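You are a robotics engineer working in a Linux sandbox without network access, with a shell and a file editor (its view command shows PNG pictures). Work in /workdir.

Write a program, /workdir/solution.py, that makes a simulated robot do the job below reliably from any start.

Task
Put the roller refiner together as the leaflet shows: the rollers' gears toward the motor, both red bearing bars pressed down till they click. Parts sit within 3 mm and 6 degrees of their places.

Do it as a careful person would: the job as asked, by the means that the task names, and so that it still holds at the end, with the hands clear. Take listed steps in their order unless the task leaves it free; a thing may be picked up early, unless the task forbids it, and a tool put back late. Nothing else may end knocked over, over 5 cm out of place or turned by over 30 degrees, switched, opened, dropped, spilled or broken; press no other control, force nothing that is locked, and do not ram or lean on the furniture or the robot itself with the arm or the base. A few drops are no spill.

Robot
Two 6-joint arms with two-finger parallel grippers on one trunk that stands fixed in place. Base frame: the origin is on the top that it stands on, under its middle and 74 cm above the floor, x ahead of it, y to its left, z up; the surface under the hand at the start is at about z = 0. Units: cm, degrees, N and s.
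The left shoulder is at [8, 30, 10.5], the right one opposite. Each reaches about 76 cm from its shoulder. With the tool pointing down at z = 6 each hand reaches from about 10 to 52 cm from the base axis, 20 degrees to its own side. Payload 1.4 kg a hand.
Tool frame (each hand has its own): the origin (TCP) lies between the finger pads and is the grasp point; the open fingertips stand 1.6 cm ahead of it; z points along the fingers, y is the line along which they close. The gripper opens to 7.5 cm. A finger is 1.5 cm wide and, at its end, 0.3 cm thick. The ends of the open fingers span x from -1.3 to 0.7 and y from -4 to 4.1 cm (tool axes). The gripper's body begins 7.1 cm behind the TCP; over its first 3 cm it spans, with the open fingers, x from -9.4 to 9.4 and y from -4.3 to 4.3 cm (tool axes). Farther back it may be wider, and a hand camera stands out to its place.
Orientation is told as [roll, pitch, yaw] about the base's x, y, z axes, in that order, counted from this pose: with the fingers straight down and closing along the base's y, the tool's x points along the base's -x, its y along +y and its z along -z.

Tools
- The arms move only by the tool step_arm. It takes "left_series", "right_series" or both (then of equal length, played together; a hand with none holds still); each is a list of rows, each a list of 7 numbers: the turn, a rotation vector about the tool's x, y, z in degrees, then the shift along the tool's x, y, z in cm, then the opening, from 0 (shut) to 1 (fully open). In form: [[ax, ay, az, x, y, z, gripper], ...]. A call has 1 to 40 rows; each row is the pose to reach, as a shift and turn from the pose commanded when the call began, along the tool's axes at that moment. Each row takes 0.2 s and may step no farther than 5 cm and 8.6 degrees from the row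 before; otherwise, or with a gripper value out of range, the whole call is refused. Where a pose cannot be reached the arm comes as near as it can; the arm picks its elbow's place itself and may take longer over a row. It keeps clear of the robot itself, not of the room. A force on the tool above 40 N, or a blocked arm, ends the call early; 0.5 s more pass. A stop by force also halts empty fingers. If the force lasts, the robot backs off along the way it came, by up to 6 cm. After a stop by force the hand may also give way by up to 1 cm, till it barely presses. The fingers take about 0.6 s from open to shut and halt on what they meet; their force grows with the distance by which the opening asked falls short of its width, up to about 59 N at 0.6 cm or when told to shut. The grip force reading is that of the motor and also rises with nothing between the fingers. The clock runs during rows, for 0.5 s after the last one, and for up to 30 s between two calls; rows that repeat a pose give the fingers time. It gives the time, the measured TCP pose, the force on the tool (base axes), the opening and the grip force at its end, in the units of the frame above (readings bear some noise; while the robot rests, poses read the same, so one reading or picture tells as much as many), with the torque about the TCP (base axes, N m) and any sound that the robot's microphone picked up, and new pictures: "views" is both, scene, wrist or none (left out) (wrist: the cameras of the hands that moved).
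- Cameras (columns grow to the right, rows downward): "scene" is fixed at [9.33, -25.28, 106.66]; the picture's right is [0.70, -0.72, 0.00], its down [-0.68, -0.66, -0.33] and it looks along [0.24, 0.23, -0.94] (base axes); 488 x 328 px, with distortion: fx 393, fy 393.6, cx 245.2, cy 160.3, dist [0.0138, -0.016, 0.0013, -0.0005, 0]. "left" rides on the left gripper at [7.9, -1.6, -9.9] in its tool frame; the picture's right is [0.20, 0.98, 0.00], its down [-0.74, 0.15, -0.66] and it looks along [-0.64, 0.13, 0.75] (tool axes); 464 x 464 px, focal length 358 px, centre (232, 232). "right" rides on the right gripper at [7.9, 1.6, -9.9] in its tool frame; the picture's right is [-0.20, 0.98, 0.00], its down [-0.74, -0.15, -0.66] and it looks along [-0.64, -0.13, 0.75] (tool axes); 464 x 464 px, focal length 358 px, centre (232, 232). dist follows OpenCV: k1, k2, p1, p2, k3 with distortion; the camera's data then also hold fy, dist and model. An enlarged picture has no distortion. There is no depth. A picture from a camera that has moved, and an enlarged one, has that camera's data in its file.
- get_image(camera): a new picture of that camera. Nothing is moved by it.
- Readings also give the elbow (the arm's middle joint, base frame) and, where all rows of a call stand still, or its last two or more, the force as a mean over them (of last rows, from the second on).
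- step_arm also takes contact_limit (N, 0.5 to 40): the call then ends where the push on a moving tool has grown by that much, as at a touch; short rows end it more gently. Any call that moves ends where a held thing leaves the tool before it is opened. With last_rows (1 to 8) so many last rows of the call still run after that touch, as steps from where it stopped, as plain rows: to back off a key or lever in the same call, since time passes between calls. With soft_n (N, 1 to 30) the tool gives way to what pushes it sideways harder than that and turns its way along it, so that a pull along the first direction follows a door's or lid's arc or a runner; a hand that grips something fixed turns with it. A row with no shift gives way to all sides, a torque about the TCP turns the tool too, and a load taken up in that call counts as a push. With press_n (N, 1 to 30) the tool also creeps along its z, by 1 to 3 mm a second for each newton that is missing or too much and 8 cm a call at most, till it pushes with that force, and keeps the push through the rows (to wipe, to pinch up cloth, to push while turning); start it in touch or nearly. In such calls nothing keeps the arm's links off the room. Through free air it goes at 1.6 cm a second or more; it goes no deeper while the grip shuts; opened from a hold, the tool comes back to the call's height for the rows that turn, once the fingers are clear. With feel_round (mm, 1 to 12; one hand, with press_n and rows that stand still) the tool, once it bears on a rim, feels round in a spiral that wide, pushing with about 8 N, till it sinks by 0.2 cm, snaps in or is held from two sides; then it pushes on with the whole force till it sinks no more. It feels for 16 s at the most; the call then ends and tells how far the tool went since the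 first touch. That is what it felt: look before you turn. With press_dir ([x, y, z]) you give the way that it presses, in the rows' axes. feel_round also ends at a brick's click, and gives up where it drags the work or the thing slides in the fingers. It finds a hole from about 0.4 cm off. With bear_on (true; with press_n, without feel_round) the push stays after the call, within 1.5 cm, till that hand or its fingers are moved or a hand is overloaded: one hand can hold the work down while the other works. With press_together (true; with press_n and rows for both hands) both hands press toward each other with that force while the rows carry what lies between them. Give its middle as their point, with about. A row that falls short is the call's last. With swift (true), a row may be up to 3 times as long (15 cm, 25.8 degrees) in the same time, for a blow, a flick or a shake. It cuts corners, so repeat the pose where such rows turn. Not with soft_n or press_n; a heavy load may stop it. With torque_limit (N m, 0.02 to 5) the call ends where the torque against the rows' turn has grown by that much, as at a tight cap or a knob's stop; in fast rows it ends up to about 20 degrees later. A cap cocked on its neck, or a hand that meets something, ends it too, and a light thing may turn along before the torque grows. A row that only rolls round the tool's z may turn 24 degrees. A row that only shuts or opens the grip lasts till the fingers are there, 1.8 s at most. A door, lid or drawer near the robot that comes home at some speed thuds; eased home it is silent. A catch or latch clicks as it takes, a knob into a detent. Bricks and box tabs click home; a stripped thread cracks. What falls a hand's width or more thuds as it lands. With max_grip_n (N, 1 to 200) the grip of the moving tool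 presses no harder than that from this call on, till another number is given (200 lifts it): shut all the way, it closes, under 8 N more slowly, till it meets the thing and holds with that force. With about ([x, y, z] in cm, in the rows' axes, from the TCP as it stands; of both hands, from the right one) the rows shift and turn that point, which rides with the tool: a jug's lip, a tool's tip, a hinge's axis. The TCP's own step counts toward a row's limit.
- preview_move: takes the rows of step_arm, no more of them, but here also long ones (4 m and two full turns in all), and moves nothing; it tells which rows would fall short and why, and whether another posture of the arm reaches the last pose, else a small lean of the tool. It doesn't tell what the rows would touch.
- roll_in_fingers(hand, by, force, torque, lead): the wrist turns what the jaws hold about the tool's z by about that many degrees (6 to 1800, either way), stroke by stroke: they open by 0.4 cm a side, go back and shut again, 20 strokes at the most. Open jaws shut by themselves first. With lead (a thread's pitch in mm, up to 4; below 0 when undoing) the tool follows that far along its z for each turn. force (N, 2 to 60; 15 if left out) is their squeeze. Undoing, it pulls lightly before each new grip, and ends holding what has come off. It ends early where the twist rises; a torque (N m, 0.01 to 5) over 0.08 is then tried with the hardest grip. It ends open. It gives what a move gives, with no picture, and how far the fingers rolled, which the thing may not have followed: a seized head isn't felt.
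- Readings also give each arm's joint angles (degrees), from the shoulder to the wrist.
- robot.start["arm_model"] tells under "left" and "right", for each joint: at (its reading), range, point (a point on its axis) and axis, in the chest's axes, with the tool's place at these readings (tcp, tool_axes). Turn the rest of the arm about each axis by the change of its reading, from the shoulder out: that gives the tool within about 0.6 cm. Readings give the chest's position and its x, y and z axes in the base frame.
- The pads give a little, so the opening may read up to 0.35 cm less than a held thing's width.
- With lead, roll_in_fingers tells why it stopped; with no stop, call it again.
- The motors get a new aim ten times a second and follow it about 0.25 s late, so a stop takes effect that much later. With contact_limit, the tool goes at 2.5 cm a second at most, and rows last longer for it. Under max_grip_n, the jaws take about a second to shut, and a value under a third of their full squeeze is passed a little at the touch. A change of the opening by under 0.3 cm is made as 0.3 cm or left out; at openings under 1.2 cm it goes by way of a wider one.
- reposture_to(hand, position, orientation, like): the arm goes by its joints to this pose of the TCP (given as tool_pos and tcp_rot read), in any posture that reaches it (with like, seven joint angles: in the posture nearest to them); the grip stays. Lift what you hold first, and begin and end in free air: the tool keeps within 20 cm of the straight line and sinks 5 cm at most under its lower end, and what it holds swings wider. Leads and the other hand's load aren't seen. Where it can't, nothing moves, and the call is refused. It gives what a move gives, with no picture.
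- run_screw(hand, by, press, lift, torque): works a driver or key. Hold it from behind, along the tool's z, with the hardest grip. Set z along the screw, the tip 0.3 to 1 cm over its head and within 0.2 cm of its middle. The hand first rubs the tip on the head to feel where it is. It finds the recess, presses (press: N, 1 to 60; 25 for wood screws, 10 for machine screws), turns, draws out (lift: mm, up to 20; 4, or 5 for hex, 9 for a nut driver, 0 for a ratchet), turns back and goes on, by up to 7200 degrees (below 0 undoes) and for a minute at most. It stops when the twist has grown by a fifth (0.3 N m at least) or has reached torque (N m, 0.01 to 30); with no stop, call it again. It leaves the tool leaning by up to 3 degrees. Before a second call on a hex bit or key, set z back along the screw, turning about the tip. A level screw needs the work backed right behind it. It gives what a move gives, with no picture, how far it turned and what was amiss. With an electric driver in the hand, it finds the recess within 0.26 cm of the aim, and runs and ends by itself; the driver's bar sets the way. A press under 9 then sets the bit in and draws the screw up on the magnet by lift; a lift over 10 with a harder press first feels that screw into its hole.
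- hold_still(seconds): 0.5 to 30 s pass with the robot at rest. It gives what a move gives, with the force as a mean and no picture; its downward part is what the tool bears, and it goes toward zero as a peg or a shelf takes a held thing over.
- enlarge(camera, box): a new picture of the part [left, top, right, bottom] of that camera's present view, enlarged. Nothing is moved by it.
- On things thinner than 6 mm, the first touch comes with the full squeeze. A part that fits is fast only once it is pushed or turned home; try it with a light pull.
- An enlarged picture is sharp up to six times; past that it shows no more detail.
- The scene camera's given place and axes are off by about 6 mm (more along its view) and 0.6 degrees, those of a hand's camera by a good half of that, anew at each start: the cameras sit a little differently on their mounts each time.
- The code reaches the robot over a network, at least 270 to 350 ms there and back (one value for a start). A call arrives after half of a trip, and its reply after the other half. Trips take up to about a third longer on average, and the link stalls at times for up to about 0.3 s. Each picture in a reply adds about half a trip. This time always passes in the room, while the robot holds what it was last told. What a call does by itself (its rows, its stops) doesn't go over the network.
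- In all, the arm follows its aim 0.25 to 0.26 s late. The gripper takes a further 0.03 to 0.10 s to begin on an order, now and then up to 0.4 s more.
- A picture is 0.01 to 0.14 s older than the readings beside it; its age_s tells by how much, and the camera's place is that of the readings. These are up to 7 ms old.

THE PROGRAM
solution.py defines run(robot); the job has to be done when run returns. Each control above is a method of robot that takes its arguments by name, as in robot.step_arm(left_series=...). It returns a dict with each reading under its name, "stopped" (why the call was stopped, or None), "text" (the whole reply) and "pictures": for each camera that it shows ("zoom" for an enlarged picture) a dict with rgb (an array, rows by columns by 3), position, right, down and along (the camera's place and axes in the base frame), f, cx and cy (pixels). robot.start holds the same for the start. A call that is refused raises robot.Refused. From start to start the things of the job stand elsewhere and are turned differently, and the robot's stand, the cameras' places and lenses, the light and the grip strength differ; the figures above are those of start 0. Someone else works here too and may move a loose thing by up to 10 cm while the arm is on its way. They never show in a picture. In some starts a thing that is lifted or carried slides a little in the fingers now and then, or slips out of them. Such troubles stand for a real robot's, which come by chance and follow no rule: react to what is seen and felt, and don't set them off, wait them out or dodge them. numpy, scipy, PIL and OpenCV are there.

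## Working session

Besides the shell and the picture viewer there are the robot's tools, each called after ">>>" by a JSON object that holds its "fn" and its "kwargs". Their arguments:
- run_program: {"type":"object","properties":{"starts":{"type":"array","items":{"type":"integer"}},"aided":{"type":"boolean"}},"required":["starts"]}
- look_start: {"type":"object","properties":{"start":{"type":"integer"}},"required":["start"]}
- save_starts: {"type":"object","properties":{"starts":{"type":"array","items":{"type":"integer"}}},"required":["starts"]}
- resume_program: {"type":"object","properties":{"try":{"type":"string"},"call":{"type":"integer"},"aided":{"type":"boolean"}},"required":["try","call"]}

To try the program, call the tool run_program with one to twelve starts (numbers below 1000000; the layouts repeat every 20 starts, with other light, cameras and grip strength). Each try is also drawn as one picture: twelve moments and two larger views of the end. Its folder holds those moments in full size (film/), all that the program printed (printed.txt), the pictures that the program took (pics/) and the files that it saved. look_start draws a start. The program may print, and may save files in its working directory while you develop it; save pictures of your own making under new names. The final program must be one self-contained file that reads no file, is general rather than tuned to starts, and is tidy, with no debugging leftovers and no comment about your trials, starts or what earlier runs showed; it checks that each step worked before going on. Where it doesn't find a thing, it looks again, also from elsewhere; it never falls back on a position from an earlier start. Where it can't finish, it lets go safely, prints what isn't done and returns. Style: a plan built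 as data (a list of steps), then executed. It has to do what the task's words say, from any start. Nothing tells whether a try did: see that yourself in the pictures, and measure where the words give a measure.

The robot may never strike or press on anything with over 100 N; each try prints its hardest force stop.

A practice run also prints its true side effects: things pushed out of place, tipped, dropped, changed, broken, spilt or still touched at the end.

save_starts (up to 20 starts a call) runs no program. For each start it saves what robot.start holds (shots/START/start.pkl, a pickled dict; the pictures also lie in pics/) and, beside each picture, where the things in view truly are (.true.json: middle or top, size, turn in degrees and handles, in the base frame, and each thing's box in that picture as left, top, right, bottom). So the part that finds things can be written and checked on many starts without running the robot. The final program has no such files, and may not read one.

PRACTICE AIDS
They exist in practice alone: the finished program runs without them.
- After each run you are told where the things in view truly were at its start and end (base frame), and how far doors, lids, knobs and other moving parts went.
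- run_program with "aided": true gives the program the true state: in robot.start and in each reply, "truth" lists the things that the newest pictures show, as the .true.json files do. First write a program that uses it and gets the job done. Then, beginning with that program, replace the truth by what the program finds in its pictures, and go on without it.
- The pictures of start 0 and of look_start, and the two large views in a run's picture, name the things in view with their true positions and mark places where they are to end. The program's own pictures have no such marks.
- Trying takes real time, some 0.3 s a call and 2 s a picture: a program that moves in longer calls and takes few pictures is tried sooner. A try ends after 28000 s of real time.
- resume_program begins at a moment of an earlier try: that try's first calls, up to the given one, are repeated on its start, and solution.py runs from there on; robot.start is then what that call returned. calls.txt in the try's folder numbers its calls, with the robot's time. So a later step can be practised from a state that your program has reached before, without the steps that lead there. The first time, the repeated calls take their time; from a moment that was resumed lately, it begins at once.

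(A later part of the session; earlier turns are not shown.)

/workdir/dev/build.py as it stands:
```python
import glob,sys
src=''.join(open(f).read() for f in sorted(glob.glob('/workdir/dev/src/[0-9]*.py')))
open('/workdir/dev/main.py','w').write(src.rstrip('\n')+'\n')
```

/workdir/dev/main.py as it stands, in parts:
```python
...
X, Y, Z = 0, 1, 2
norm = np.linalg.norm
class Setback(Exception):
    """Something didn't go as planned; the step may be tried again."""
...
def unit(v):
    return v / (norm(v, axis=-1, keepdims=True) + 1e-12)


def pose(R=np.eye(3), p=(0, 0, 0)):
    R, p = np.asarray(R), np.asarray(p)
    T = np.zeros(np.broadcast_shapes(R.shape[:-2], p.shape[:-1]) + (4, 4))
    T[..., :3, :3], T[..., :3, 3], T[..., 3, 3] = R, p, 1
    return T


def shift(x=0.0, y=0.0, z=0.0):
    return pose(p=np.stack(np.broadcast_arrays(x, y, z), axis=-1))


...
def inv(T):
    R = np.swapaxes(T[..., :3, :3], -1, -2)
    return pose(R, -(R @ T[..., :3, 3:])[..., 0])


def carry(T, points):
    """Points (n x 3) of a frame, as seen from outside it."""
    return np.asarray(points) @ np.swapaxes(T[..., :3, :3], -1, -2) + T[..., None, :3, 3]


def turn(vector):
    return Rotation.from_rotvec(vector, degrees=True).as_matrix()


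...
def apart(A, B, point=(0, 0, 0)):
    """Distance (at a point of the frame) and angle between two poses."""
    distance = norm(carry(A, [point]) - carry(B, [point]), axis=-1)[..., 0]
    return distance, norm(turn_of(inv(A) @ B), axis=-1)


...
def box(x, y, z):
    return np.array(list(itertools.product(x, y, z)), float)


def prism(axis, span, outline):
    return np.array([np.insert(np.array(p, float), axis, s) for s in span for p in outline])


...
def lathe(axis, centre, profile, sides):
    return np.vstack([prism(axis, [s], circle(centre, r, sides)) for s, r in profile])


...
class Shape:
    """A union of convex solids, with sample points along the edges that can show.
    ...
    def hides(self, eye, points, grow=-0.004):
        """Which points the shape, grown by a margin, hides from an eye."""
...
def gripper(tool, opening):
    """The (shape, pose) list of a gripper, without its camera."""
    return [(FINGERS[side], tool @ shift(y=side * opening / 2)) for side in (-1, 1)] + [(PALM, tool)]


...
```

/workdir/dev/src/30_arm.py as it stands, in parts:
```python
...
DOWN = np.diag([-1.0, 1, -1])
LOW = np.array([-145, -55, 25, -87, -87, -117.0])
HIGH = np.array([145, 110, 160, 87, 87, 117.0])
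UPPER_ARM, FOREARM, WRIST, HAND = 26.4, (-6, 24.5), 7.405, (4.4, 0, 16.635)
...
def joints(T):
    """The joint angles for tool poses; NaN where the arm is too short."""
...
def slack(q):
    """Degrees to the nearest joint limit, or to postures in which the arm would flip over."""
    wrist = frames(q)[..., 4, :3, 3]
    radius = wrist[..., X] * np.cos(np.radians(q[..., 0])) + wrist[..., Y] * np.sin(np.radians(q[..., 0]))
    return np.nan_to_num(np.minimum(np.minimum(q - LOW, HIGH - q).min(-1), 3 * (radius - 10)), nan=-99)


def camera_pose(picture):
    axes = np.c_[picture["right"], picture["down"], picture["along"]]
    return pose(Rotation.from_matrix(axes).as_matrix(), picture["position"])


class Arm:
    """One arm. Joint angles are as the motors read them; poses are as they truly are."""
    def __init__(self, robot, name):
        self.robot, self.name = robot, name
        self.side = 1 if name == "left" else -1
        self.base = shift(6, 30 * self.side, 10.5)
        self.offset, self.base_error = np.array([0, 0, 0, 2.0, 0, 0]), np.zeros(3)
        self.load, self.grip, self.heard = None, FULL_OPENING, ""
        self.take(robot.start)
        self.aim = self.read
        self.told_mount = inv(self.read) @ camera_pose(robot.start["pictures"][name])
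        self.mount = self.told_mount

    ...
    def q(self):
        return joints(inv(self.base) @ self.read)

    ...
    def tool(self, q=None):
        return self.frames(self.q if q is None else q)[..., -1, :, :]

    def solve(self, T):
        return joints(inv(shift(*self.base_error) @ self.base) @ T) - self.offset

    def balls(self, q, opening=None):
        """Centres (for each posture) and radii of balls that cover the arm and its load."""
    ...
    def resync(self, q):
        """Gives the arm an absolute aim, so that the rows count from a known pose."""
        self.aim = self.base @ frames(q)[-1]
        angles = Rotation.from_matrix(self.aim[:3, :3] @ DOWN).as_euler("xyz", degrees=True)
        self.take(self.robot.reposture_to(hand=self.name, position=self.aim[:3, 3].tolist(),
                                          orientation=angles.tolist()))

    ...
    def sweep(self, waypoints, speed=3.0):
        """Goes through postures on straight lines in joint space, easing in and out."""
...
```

View /workdir/tmp/m0.png

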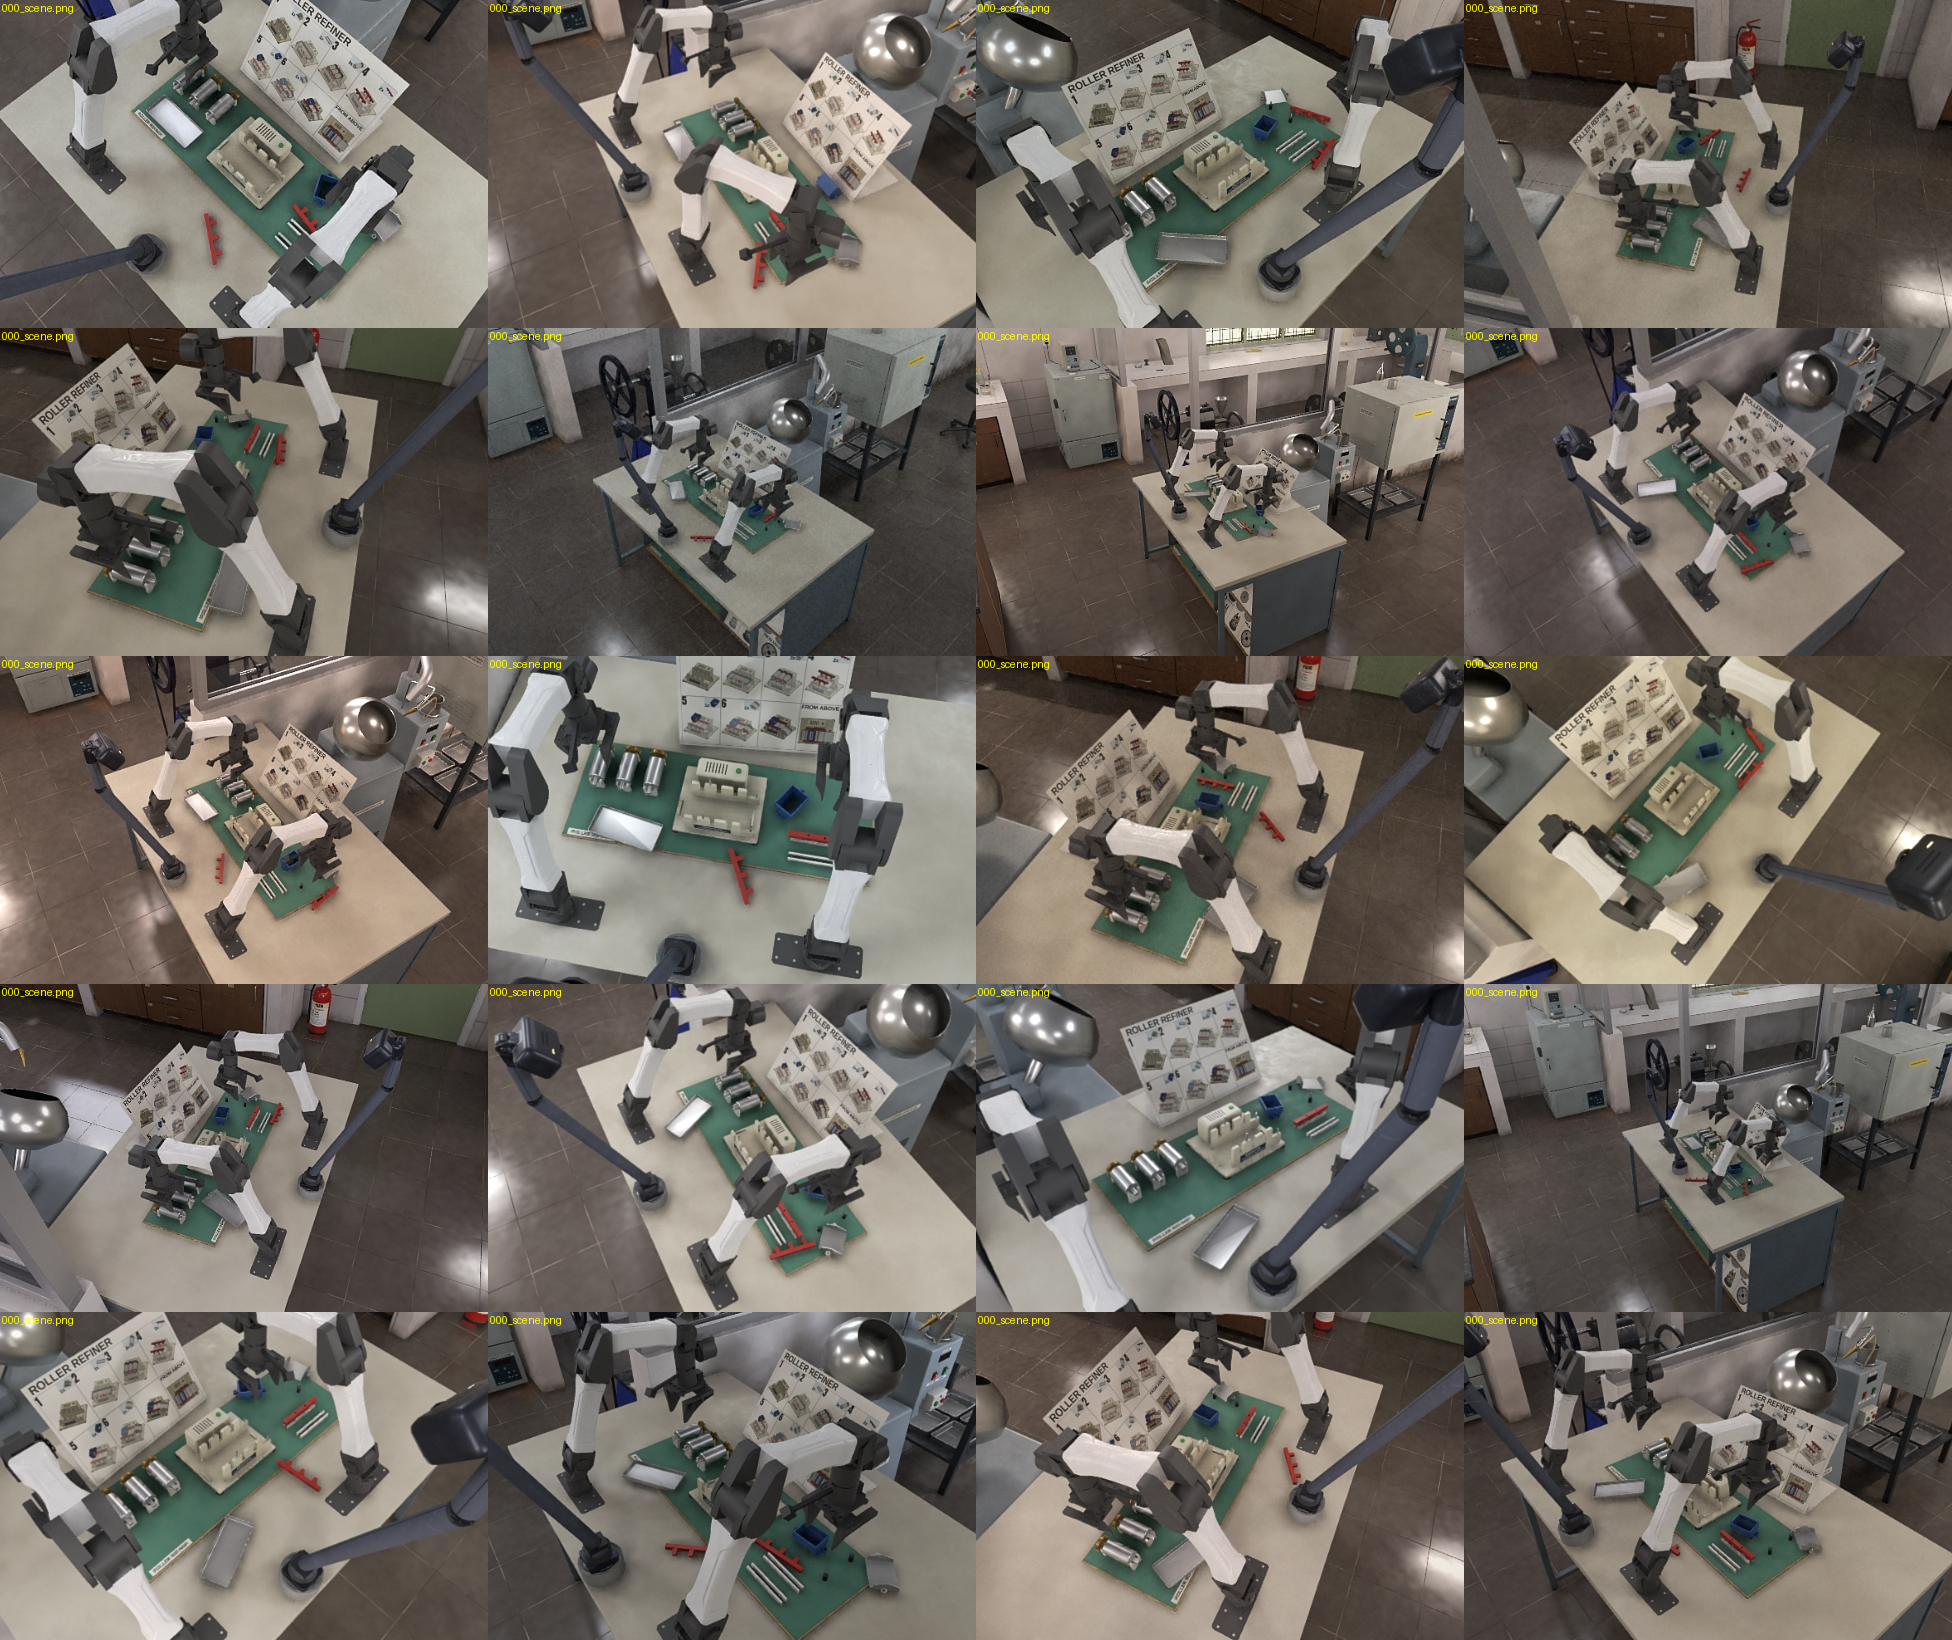

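```bash
cd /workdir/dev/src; sed -i 's/LOW = np.array(\[-145, -55, 25, -87, -87, -117.0\])/LOW = np.array([-145, -55, 25, -87, -75, -117.0])/; s/HIGH = np.array(\[145, 110, 160, 87, 87, 117.0\])/HIGH = np.array([145, 110, 160, 87, 75, 117.0])/' 30_arm.py
cat > 40_vision.py <<'E'

# ------------------------------------------------------------------ vision

class View:
    """A picture from a hand's camera, with the posture in which it was taken."""

    def __init__(self, arm, picture):
        self.arm, self.opening, self.rgb = arm, arm.opening, picture["rgb"]
        self.q = joints(inv(arm.base) @ camera_pose(picture) @ inv(arm.told_mount))
        self.focal, self.centre = picture["f"], np.array([picture["cx"], picture["cy"]]) - 0.5

E
cat > 60_cell.py <<'E'

# ---------------------------------------------------------------- the cell

TABLE = Shape([(box((-15, 80), (-100, 70), (-20, 0)), "table")], gap=20)
POLE = Shape([(lathe(Z, (0, 0), [(0, 4.5), (7, 4.5)], 12), "black"),
              (lathe(Z, (0, 0), [(7, 3), (90, 3)], 8), "black")], gap=1)
MOUNTS = Shape([(solid, "black") for y in (-30, 30) for solid in (
    lathe(Z, (6, y), [(0, 5), (14, 5)], 12), box((2.2, 9.8), (y - 10.2, y + 10.2), (0, 0.6)))], gap=1)
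# Room that is kept free for the leaflet, behind the board, in the refiner's frame.
LEAFLET = Shape([(prism(Y, (-40, 40), [(17.5, -1), (34, 28), (60, 28), (60, -1)]), "paper")], gap=2)
IMAGE, FOCAL = 464, 358.0
PARKED = np.array([35, -25, 95, 70, 0, 0.0])


class Cell:
    """The robot's surroundings, as far as they are known, and safe ways through them."""

    def __init__(self, robot):
        self.robot, self.random = robot, np.random.default_rng(0)
        self.arms = [Arm(robot, "left"), Arm(robot, "right")]
        self.refiner, self.parts = None, []

    def other(self, arm):
        return self.arms[arm is self.arms[0]]

    def gaps(self, arm, postures):
        """For each posture, the gap from the arm to each thing that it must not touch."""
        if self.refiner is None:
            zones = [(TABLE, shift(z=12.5)), (LEAFLET, shift(x=27))]
        centres, radii = arm.balls(postures)
        columns = [shape.distance(carry(inv(T), centres), 8) - radii
                   for shape, T in zones + [(TABLE, np.eye(4)), (POLE, np.eye(4))]]
        columns.append((MOUNTS.distance(centres, 8) - radii)[:, 4:])
        others, other_radii = self.other(arm).balls(self.other(arm).q)
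        spans = cdist(centres.reshape(-1, 3), others) - other_radii
        columns.append(spans.min(1).reshape(centres.shape[:2]) - radii)
        spans = norm(centres[:, 12:, None] - centres[:, None, :4], axis=-1) - radii[:4]
        columns.append(spans.min(2) - radii[12:])
        return np.stack([column.min(1) for column in columns], axis=1)

    def route(self, arm, goal, margin=2.5):
        """Postures that lead to a goal. The margin may be less only near both ends."""
        ends = np.array([arm.q, goal])
        end_gaps, end_slack, end_tools = self.gaps(arm, ends), slack(ends), arm.tool(ends)[:, :3, 3]

        def free(postures):
            away = cdist(arm.tool(postures)[:, :3, 3], end_tools)
            needed = np.minimum((end_gaps + 0.3 * away[..., None]).min(1), margin) - 0.2
            return (self.gaps(arm, postures) > needed).all(1) & (slack(postures) >= min(end_slack.min(), 0) - 1)

        def open_way(a, b):
            return free(np.linspace(a, b, int(np.abs(a - b).max() / 1.5) + 2)).all()

        if open_way(*ends):
            return ends[1:]
        for count in (150, 600):
            mix = self.random.choice([0, 0, 0.3, 0.5, 0.7, 1, 1], (count, 1))
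            scatter = self.random.normal(size=(count, 6)) * self.random.choice([5, 12, 30], (count, 1))
            nodes = ends[0] + mix * (ends[1] - ends[0]) + scatter + [0, -8, 0, 0, 0, 0]
            nodes = np.vstack([ends, nodes[free(nodes)]])
            lengths = cdist(nodes, nodes, w=[1, 1, 1, 0.5, 0.5, 0.2]) + 5
            checked = {}
            while len(checked) < count:
                before = dijkstra(lengths, indices=1, return_predecessors=True)[1]
                if before[0] < 0:
                    break
                chain = [0]
                while chain[-1] != 1:
                    chain.append(before[chain[-1]])
                for a, b in zip(chain, chain[1:]):
                    if (a, b) not in checked:
                        checked[a, b] = open_way(nodes[a], nodes[b])
                    if not checked[a, b]:
                        lengths[a, b] = lengths[b, a] = 0
                        break
                else:
                    return nodes[chain[1:]]
        raise Setback(f"the {arm.name} arm finds no free way")

    def travel(self, arm, goal):
        arm.sweep(self.route(arm, goal))

    def park(self, arm):
        goal = PARKED * [arm.side, 1, 1, 1, 1, 1]
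        if np.abs(arm.q - goal).max() > 3:
            self.travel(arm, goal)

    def viewpoints(self, arm, target, distances, count=2500):
        """Safe postures in which the camera sees a point beside the fingers."""
        def basis(z, hint):
            x = unit(np.cross(hint, z))
            return np.stack([x, np.cross(z, x), z], axis=-1)

        random = self.random
        sight = unit(np.c_[random.normal(size=(count, 2)) * 0.5, -np.ones(count)])
        ray = unit(random.uniform((-0.25, -0.42, 1), (0.25, -0.27, 1), (count, 3)))
        R = basis(sight, random.normal(size=(count, 3))) @ np.swapaxes(basis(ray, (0, 1, 0)), 1, 2)
        postures = arm.solve(pose(R, target - sight * random.uniform(*distances, (count, 1))) @ inv(arm.mount))
        postures = postures[slack(postures) > 2][:200]
        return postures[self.gaps(arm, postures).min(1) > 2.5] if len(postures) else postures

    def in_sight(self, arm, postures, points):
        """For each posture, which points the camera sees well, past the fingers."""
        grid = (np.mgrid[0:IMAGE:8, 0:IMAGE:8].reshape(2, -1).T + 4 - IMAGE / 2) / FOCAL
        rays = carry(arm.mount, 30 * np.c_[grid, np.ones(len(grid))])
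        hidden = hidden_by(gripper(np.eye(4), arm.opening), arm.mount[:3, 3], rays, 0.3)
        cameras = arm.tool(postures) @ arm.mount
        local = carry(inv(cameras), points)
        cell = np.floor((local[..., :2] / np.maximum(local[..., 2:], 1) * FOCAL + IMAGE / 2) / 8).astype(int)
        inside = ((cell > 0) & (cell < IMAGE // 8 - 1)).all(-1) & (local[..., 2] > 5)
        distance = norm(local, axis=-1)
        steep = cameras[:, None, Z, 3] - points[:, Z] > 0.6 * distance
        return inside & steep & (distance < 56) & ~hidden[np.where(inside, cell @ [IMAGE // 8, 1], 0)]

    def picture(self, arm):
        return View(arm, self.robot.get_image(camera=arm.name)["pictures"][arm.name])

    def scan(self, points, times):
        """Takes pictures until each point was seen so many times, as far as the arms can."""
        views, wanted = [], np.full(len(points), times)
        for arm in self.arms:
            own = points[:, Y] * arm.side >= 0
            if not wanted[own].any():
                continue
            self.park(self.other(arm))
            targets = points[own][self.random.choice(own.sum(), 24)]
            postures = np.vstack([self.viewpoints(arm, target, (28, 45), 800) for target in targets])
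            seen = self.in_sight(arm, postures, points) & (points[:, Y] * arm.side > -8)
            while True:
                worth = seen @ wanted ** 2 / (1 + np.abs(postures - arm.q).max(1) / 400)
                best = np.argmax(worth)
                if worth[best] < min(5, len(points) / 10):
                    break
                self.travel(arm, postures[best])
                views.append(self.picture(arm))
                wanted = np.maximum(wanted - seen[best], 0)
                eyes = (arm.tool(postures) @ arm.mount)[:, :3, 3]
                seen[norm(eyes - eyes[best], axis=1) < 7] = False
        return views


def hidden_by(solids, eye, points, grow):
    hidden = np.zeros(len(points), bool)
    for shape, T in solids:
        back = inv(T)
        hidden |= shape.hides(carry(back, [eye])[0], carry(back, points), grow)
    return hidden


def work_area():
    """Points on the table where parts may lie."""
    points = box(np.arange(2, 60, 4), np.arange(-66, 48, 4), [1])
    reach = np.hypot(points[:, X] - 6, np.abs(points[:, Y]) - 30)
    return points[(reach > 9) & (reach < 62) & (POLE.distance(points) > 2)]

E
cd ..; python3 build.py; cat > fake.py <<'E'
import pickle,numpy as np
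import main as m
class Fake:
    """kinematic stand-in: no pictures"""
    def __init__(s,n):
        s.start=pickle.load(open(f'/workdir/shots/{n}/start.pkl','rb'));s.r=dict(s.start);s.n=0;s.rows=0
        s.T={h:m.pose(m.Rotation.from_euler('xyz',s.r[h+'_tcp_rot'],degrees=True).as_matrix()@m.DOWN,s.r[h+'_tool_pos']) for h in('left','right')}
        s.X={h:m.inv(s.T[h])@m.camera_pose(s.r['pictures'][h]) for h in s.T}
    def out(s):
        for h,T in s.T.items():s.r[h+'_tool_pos']=T[:3,3];s.r[h+'_tcp_rot']=m.Rotation.from_matrix(T[:3,:3]@m.DOWN).as_euler('xyz',degrees=True)
        s.r['stopped']=None;s.r['text']='';return dict(s.r)
    def reposture_to(s,hand,position,orientation):
        s.T[hand]=m.pose(m.Rotation.from_euler('xyz',orientation,degrees=True).as_matrix()@m.DOWN,position);return s.out()
    def step_arm(s,**k):
        for h in s.T:
            if h+'_series' in k:
                R=np.array(k[h+'_series']);P=np.concatenate([[np.eye(4)],m.pose(m.turn(R[:,:3]),R[:,3:6])]);d,a=m.apart(P[:-1],P[1:]);assert d.max()<5 and a.max()<8.6,(d,a)
                s.T[h]=s.T[h]@P[-1];s.r[h+'_opening']=R[-1,6]*7.5;s.rows+=len(R)
        return s.out()
    def get_image(s,camera):
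        C=s.T[camera]@s.X[camera];s.n+=1
        return dict(pictures={camera:dict(s.start['pictures'][camera],position=C[:3,3],right=C[:3,0],down=C[:3,1],along=C[:3,2])})
E
cat > /workdir/tmp/t1.py <<'E'
import sys,time;sys.path.insert(0,'/workdir/dev')
from fake import *
np.set_printoptions(precision=1,suppress=True,linewidth=200)
for n in (0,1):
    r=Fake(n);c=m.Cell(r);t=time.time()
    for a in c.arms:a.resync(a.solve(m.shift(z=2)@a.tool()));c.park(a)
    P=m.work_area();V=c.scan(P,2);print(len(P),len(V),r.rows,time.time()-t)
    cov=sum(c.in_sight(v.arm,v.q[None],P)[0].astype(int) for v in V)
    for v in V:print(v.arm.name,v.q,(v.arm.tool(v.q)@v.arm.mount)[:3,3])
    for x in np.arange(58,0,-4):print(''.join(str(cov[(P[:,0]==x)&(P[:,1]==y)].sum()) if ((P[:,0]==x)&(P[:,1]==y)).any() else ' ' for y in np.arange(46,-68,-4)))
E
python3 /workdir/tmp/t1.py
```

```text
Traceback (most recent call last):
  File "/workdir/tmp/t1.py", line 6, in <module>
    for a in c.arms:a.resync(a.solve(m.shift(z=2)@a.tool()));c.park(a)
                                                             ~~~~~~^^^
  File "/workdir/dev/main.py", line 590, in park
    self.travel(arm, goal)
    ~~~~~~~~~~~^^^^^^^^^^^
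  File "/workdir/dev/main.py", line 585, in travel
    arm.sweep(self.route(arm, goal))
              ~~~~~~~~~~^^^^^^^^^^^
  File "/workdir/dev/main.py", line 582, in route
    raise Setback(f"the {arm.name} arm finds no free way")
main.Setback: the left arm finds no free way
```

```bash
cd /workdir; ls -la dev dev/src tmp | head -120
```

```text
dev:
total 96
drwxr-xr-x 4 agent agent  4096 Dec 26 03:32 .
drwxr-xr-x 9 agent agent  4096 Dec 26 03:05 ..
drwxr-xr-x 2 agent agent  4096 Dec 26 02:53 __pycache__
-rw-r--r-- 1 agent agent   163 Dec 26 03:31 build.py
-rw-r--r-- 1 agent agent  3451 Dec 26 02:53 collect.py
-rw-r--r-- 1 agent agent  1402 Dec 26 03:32 fake.py
-rw-r--r-- 1 agent agent  3516 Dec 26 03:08 fitpar.py
-rw-r--r-- 1 agent agent  8615 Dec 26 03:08 geo.py
-rw-r--r-- 1 agent agent  2434 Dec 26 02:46 kin.py
-rw-r--r-- 1 agent agent 31120 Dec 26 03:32 main.py
-rw-r--r-- 1 agent agent  5691 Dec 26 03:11 models.py
-rw-r--r-- 1 agent agent  2298 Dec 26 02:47 mv.py
-rw-r--r-- 1 agent agent  3067 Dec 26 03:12 par.json
drwxr-xr-x 2 agent agent  4096 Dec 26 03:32 src

dev/src:
total 48
drwxr-xr-x 2 agent agent 4096 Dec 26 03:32 .
drwxr-xr-x 4 agent agent 4096 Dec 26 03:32 ..
-rw-r--r-- 1 agent agent 8755 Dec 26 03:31 10_geometry.py
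-rw-r--r-- 1 agent agent 7028 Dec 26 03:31 20_models.py
-rw-r--r-- 1 agent agent 7184 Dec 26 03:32 30_arm.py
-rw-r--r-- 1 agent agent  467 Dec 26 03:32 40_vision.py
-rw-r--r-- 1 agent agent 7687 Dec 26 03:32 60_cell.py

tmp:
total 10072
drwxr-xr-x 2 agent agent    4096 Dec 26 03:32 .
drwxr-xr-x 9 agent agent    4096 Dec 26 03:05 ..
-rw-r--r-- 1 agent agent     757 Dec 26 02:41 a.py
-rw-r--r-- 1 agent agent     567 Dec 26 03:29 b1.py
-rw-r--r-- 1 agent agent    1140 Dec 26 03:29 b2.py
-rw-r--r-- 1 agent agent    2990 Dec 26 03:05 ba.py
-rw-r--r-- 1 agent agent    7527 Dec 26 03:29 cams8.pkl
-rw-r--r-- 1 agent agent    2018 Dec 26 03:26 e1.py
-rw-r--r-- 1 agent agent    2003 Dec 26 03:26 e1b.py
-rw-r--r-- 1 agent agent    2241 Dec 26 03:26 e1c.py
-rw-r--r-- 1 agent agent    1248 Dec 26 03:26 e2.py
-rw-r--r-- 1 agent agent     288 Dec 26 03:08 f1.py
-rw-r--r-- 1 agent agent     454 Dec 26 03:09 f2.py
-rw-r--r-- 1 agent agent     748 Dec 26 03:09 f3.py
-rw-r--r-- 1 agent agent    1286 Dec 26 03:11 f4.py
-rw-r--r-- 1 agent agent     786 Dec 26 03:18 g1.py
-rw-r--r-- 1 agent agent    1686 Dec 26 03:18 g2.py
-rw-r--r-- 1 agent agent    3562 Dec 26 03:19 g3.py
-rw-r--r-- 1 agent agent    3649 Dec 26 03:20 g3b.py
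-rw-r--r-- 1 agent agent    1445 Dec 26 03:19 g4.py
-rw-r--r-- 1 agent agent     617 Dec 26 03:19 g5.py
-rw-r--r-- 1 agent agent     511 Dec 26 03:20 g6.py
-rw-r--r-- 1 agent agent     754 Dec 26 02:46 k.py
-rw-r--r-- 1 agent agent 4623515 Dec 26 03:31 m0.png
-rw-r--r-- 1 agent agent 3395879 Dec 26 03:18 m1.png
-rw-r--r-- 1 agent agent     803 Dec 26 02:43 mont.py
-rw-r--r-- 1 agent agent    1100 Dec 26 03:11 p_bar.pkl
-rw-r--r-- 1 agent agent    1424 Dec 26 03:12 p_chute.pkl
-rw-r--r-- 1 agent agent    4658 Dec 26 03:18 p_grip.pkl
-rw-r--r-- 1 agent agent    3873 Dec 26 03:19 p_grip2.pkl
-rw-r--r-- 1 agent agent    3883 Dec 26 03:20 p_grip3.pkl
-rw-r--r-- 1 agent agent    1100 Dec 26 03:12 p_hopper.pkl
-rw-r--r-- 1 agent agent     776 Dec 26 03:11 p_pan.pkl
-rw-r--r-- 1 agent agent    2042 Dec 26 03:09 p_refiner.pkl
-rw-r--r-- 1 agent agent     776 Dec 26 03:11 p_roller.pkl
-rw-r--r-- 1 agent agent     637 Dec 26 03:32 t1.py
-rw-r--r-- 1 agent agent  412794 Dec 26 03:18 t14.png
-rw-r--r-- 1 agent agent  411949 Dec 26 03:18 t15.png
-rw-r--r-- 1 agent agent  411251 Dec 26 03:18 t6.png
-rw-r--r-- 1 agent agent  411067 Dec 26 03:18 t7.png
-rw-r--r-- 1 agent agent  483713 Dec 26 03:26 z.png
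```

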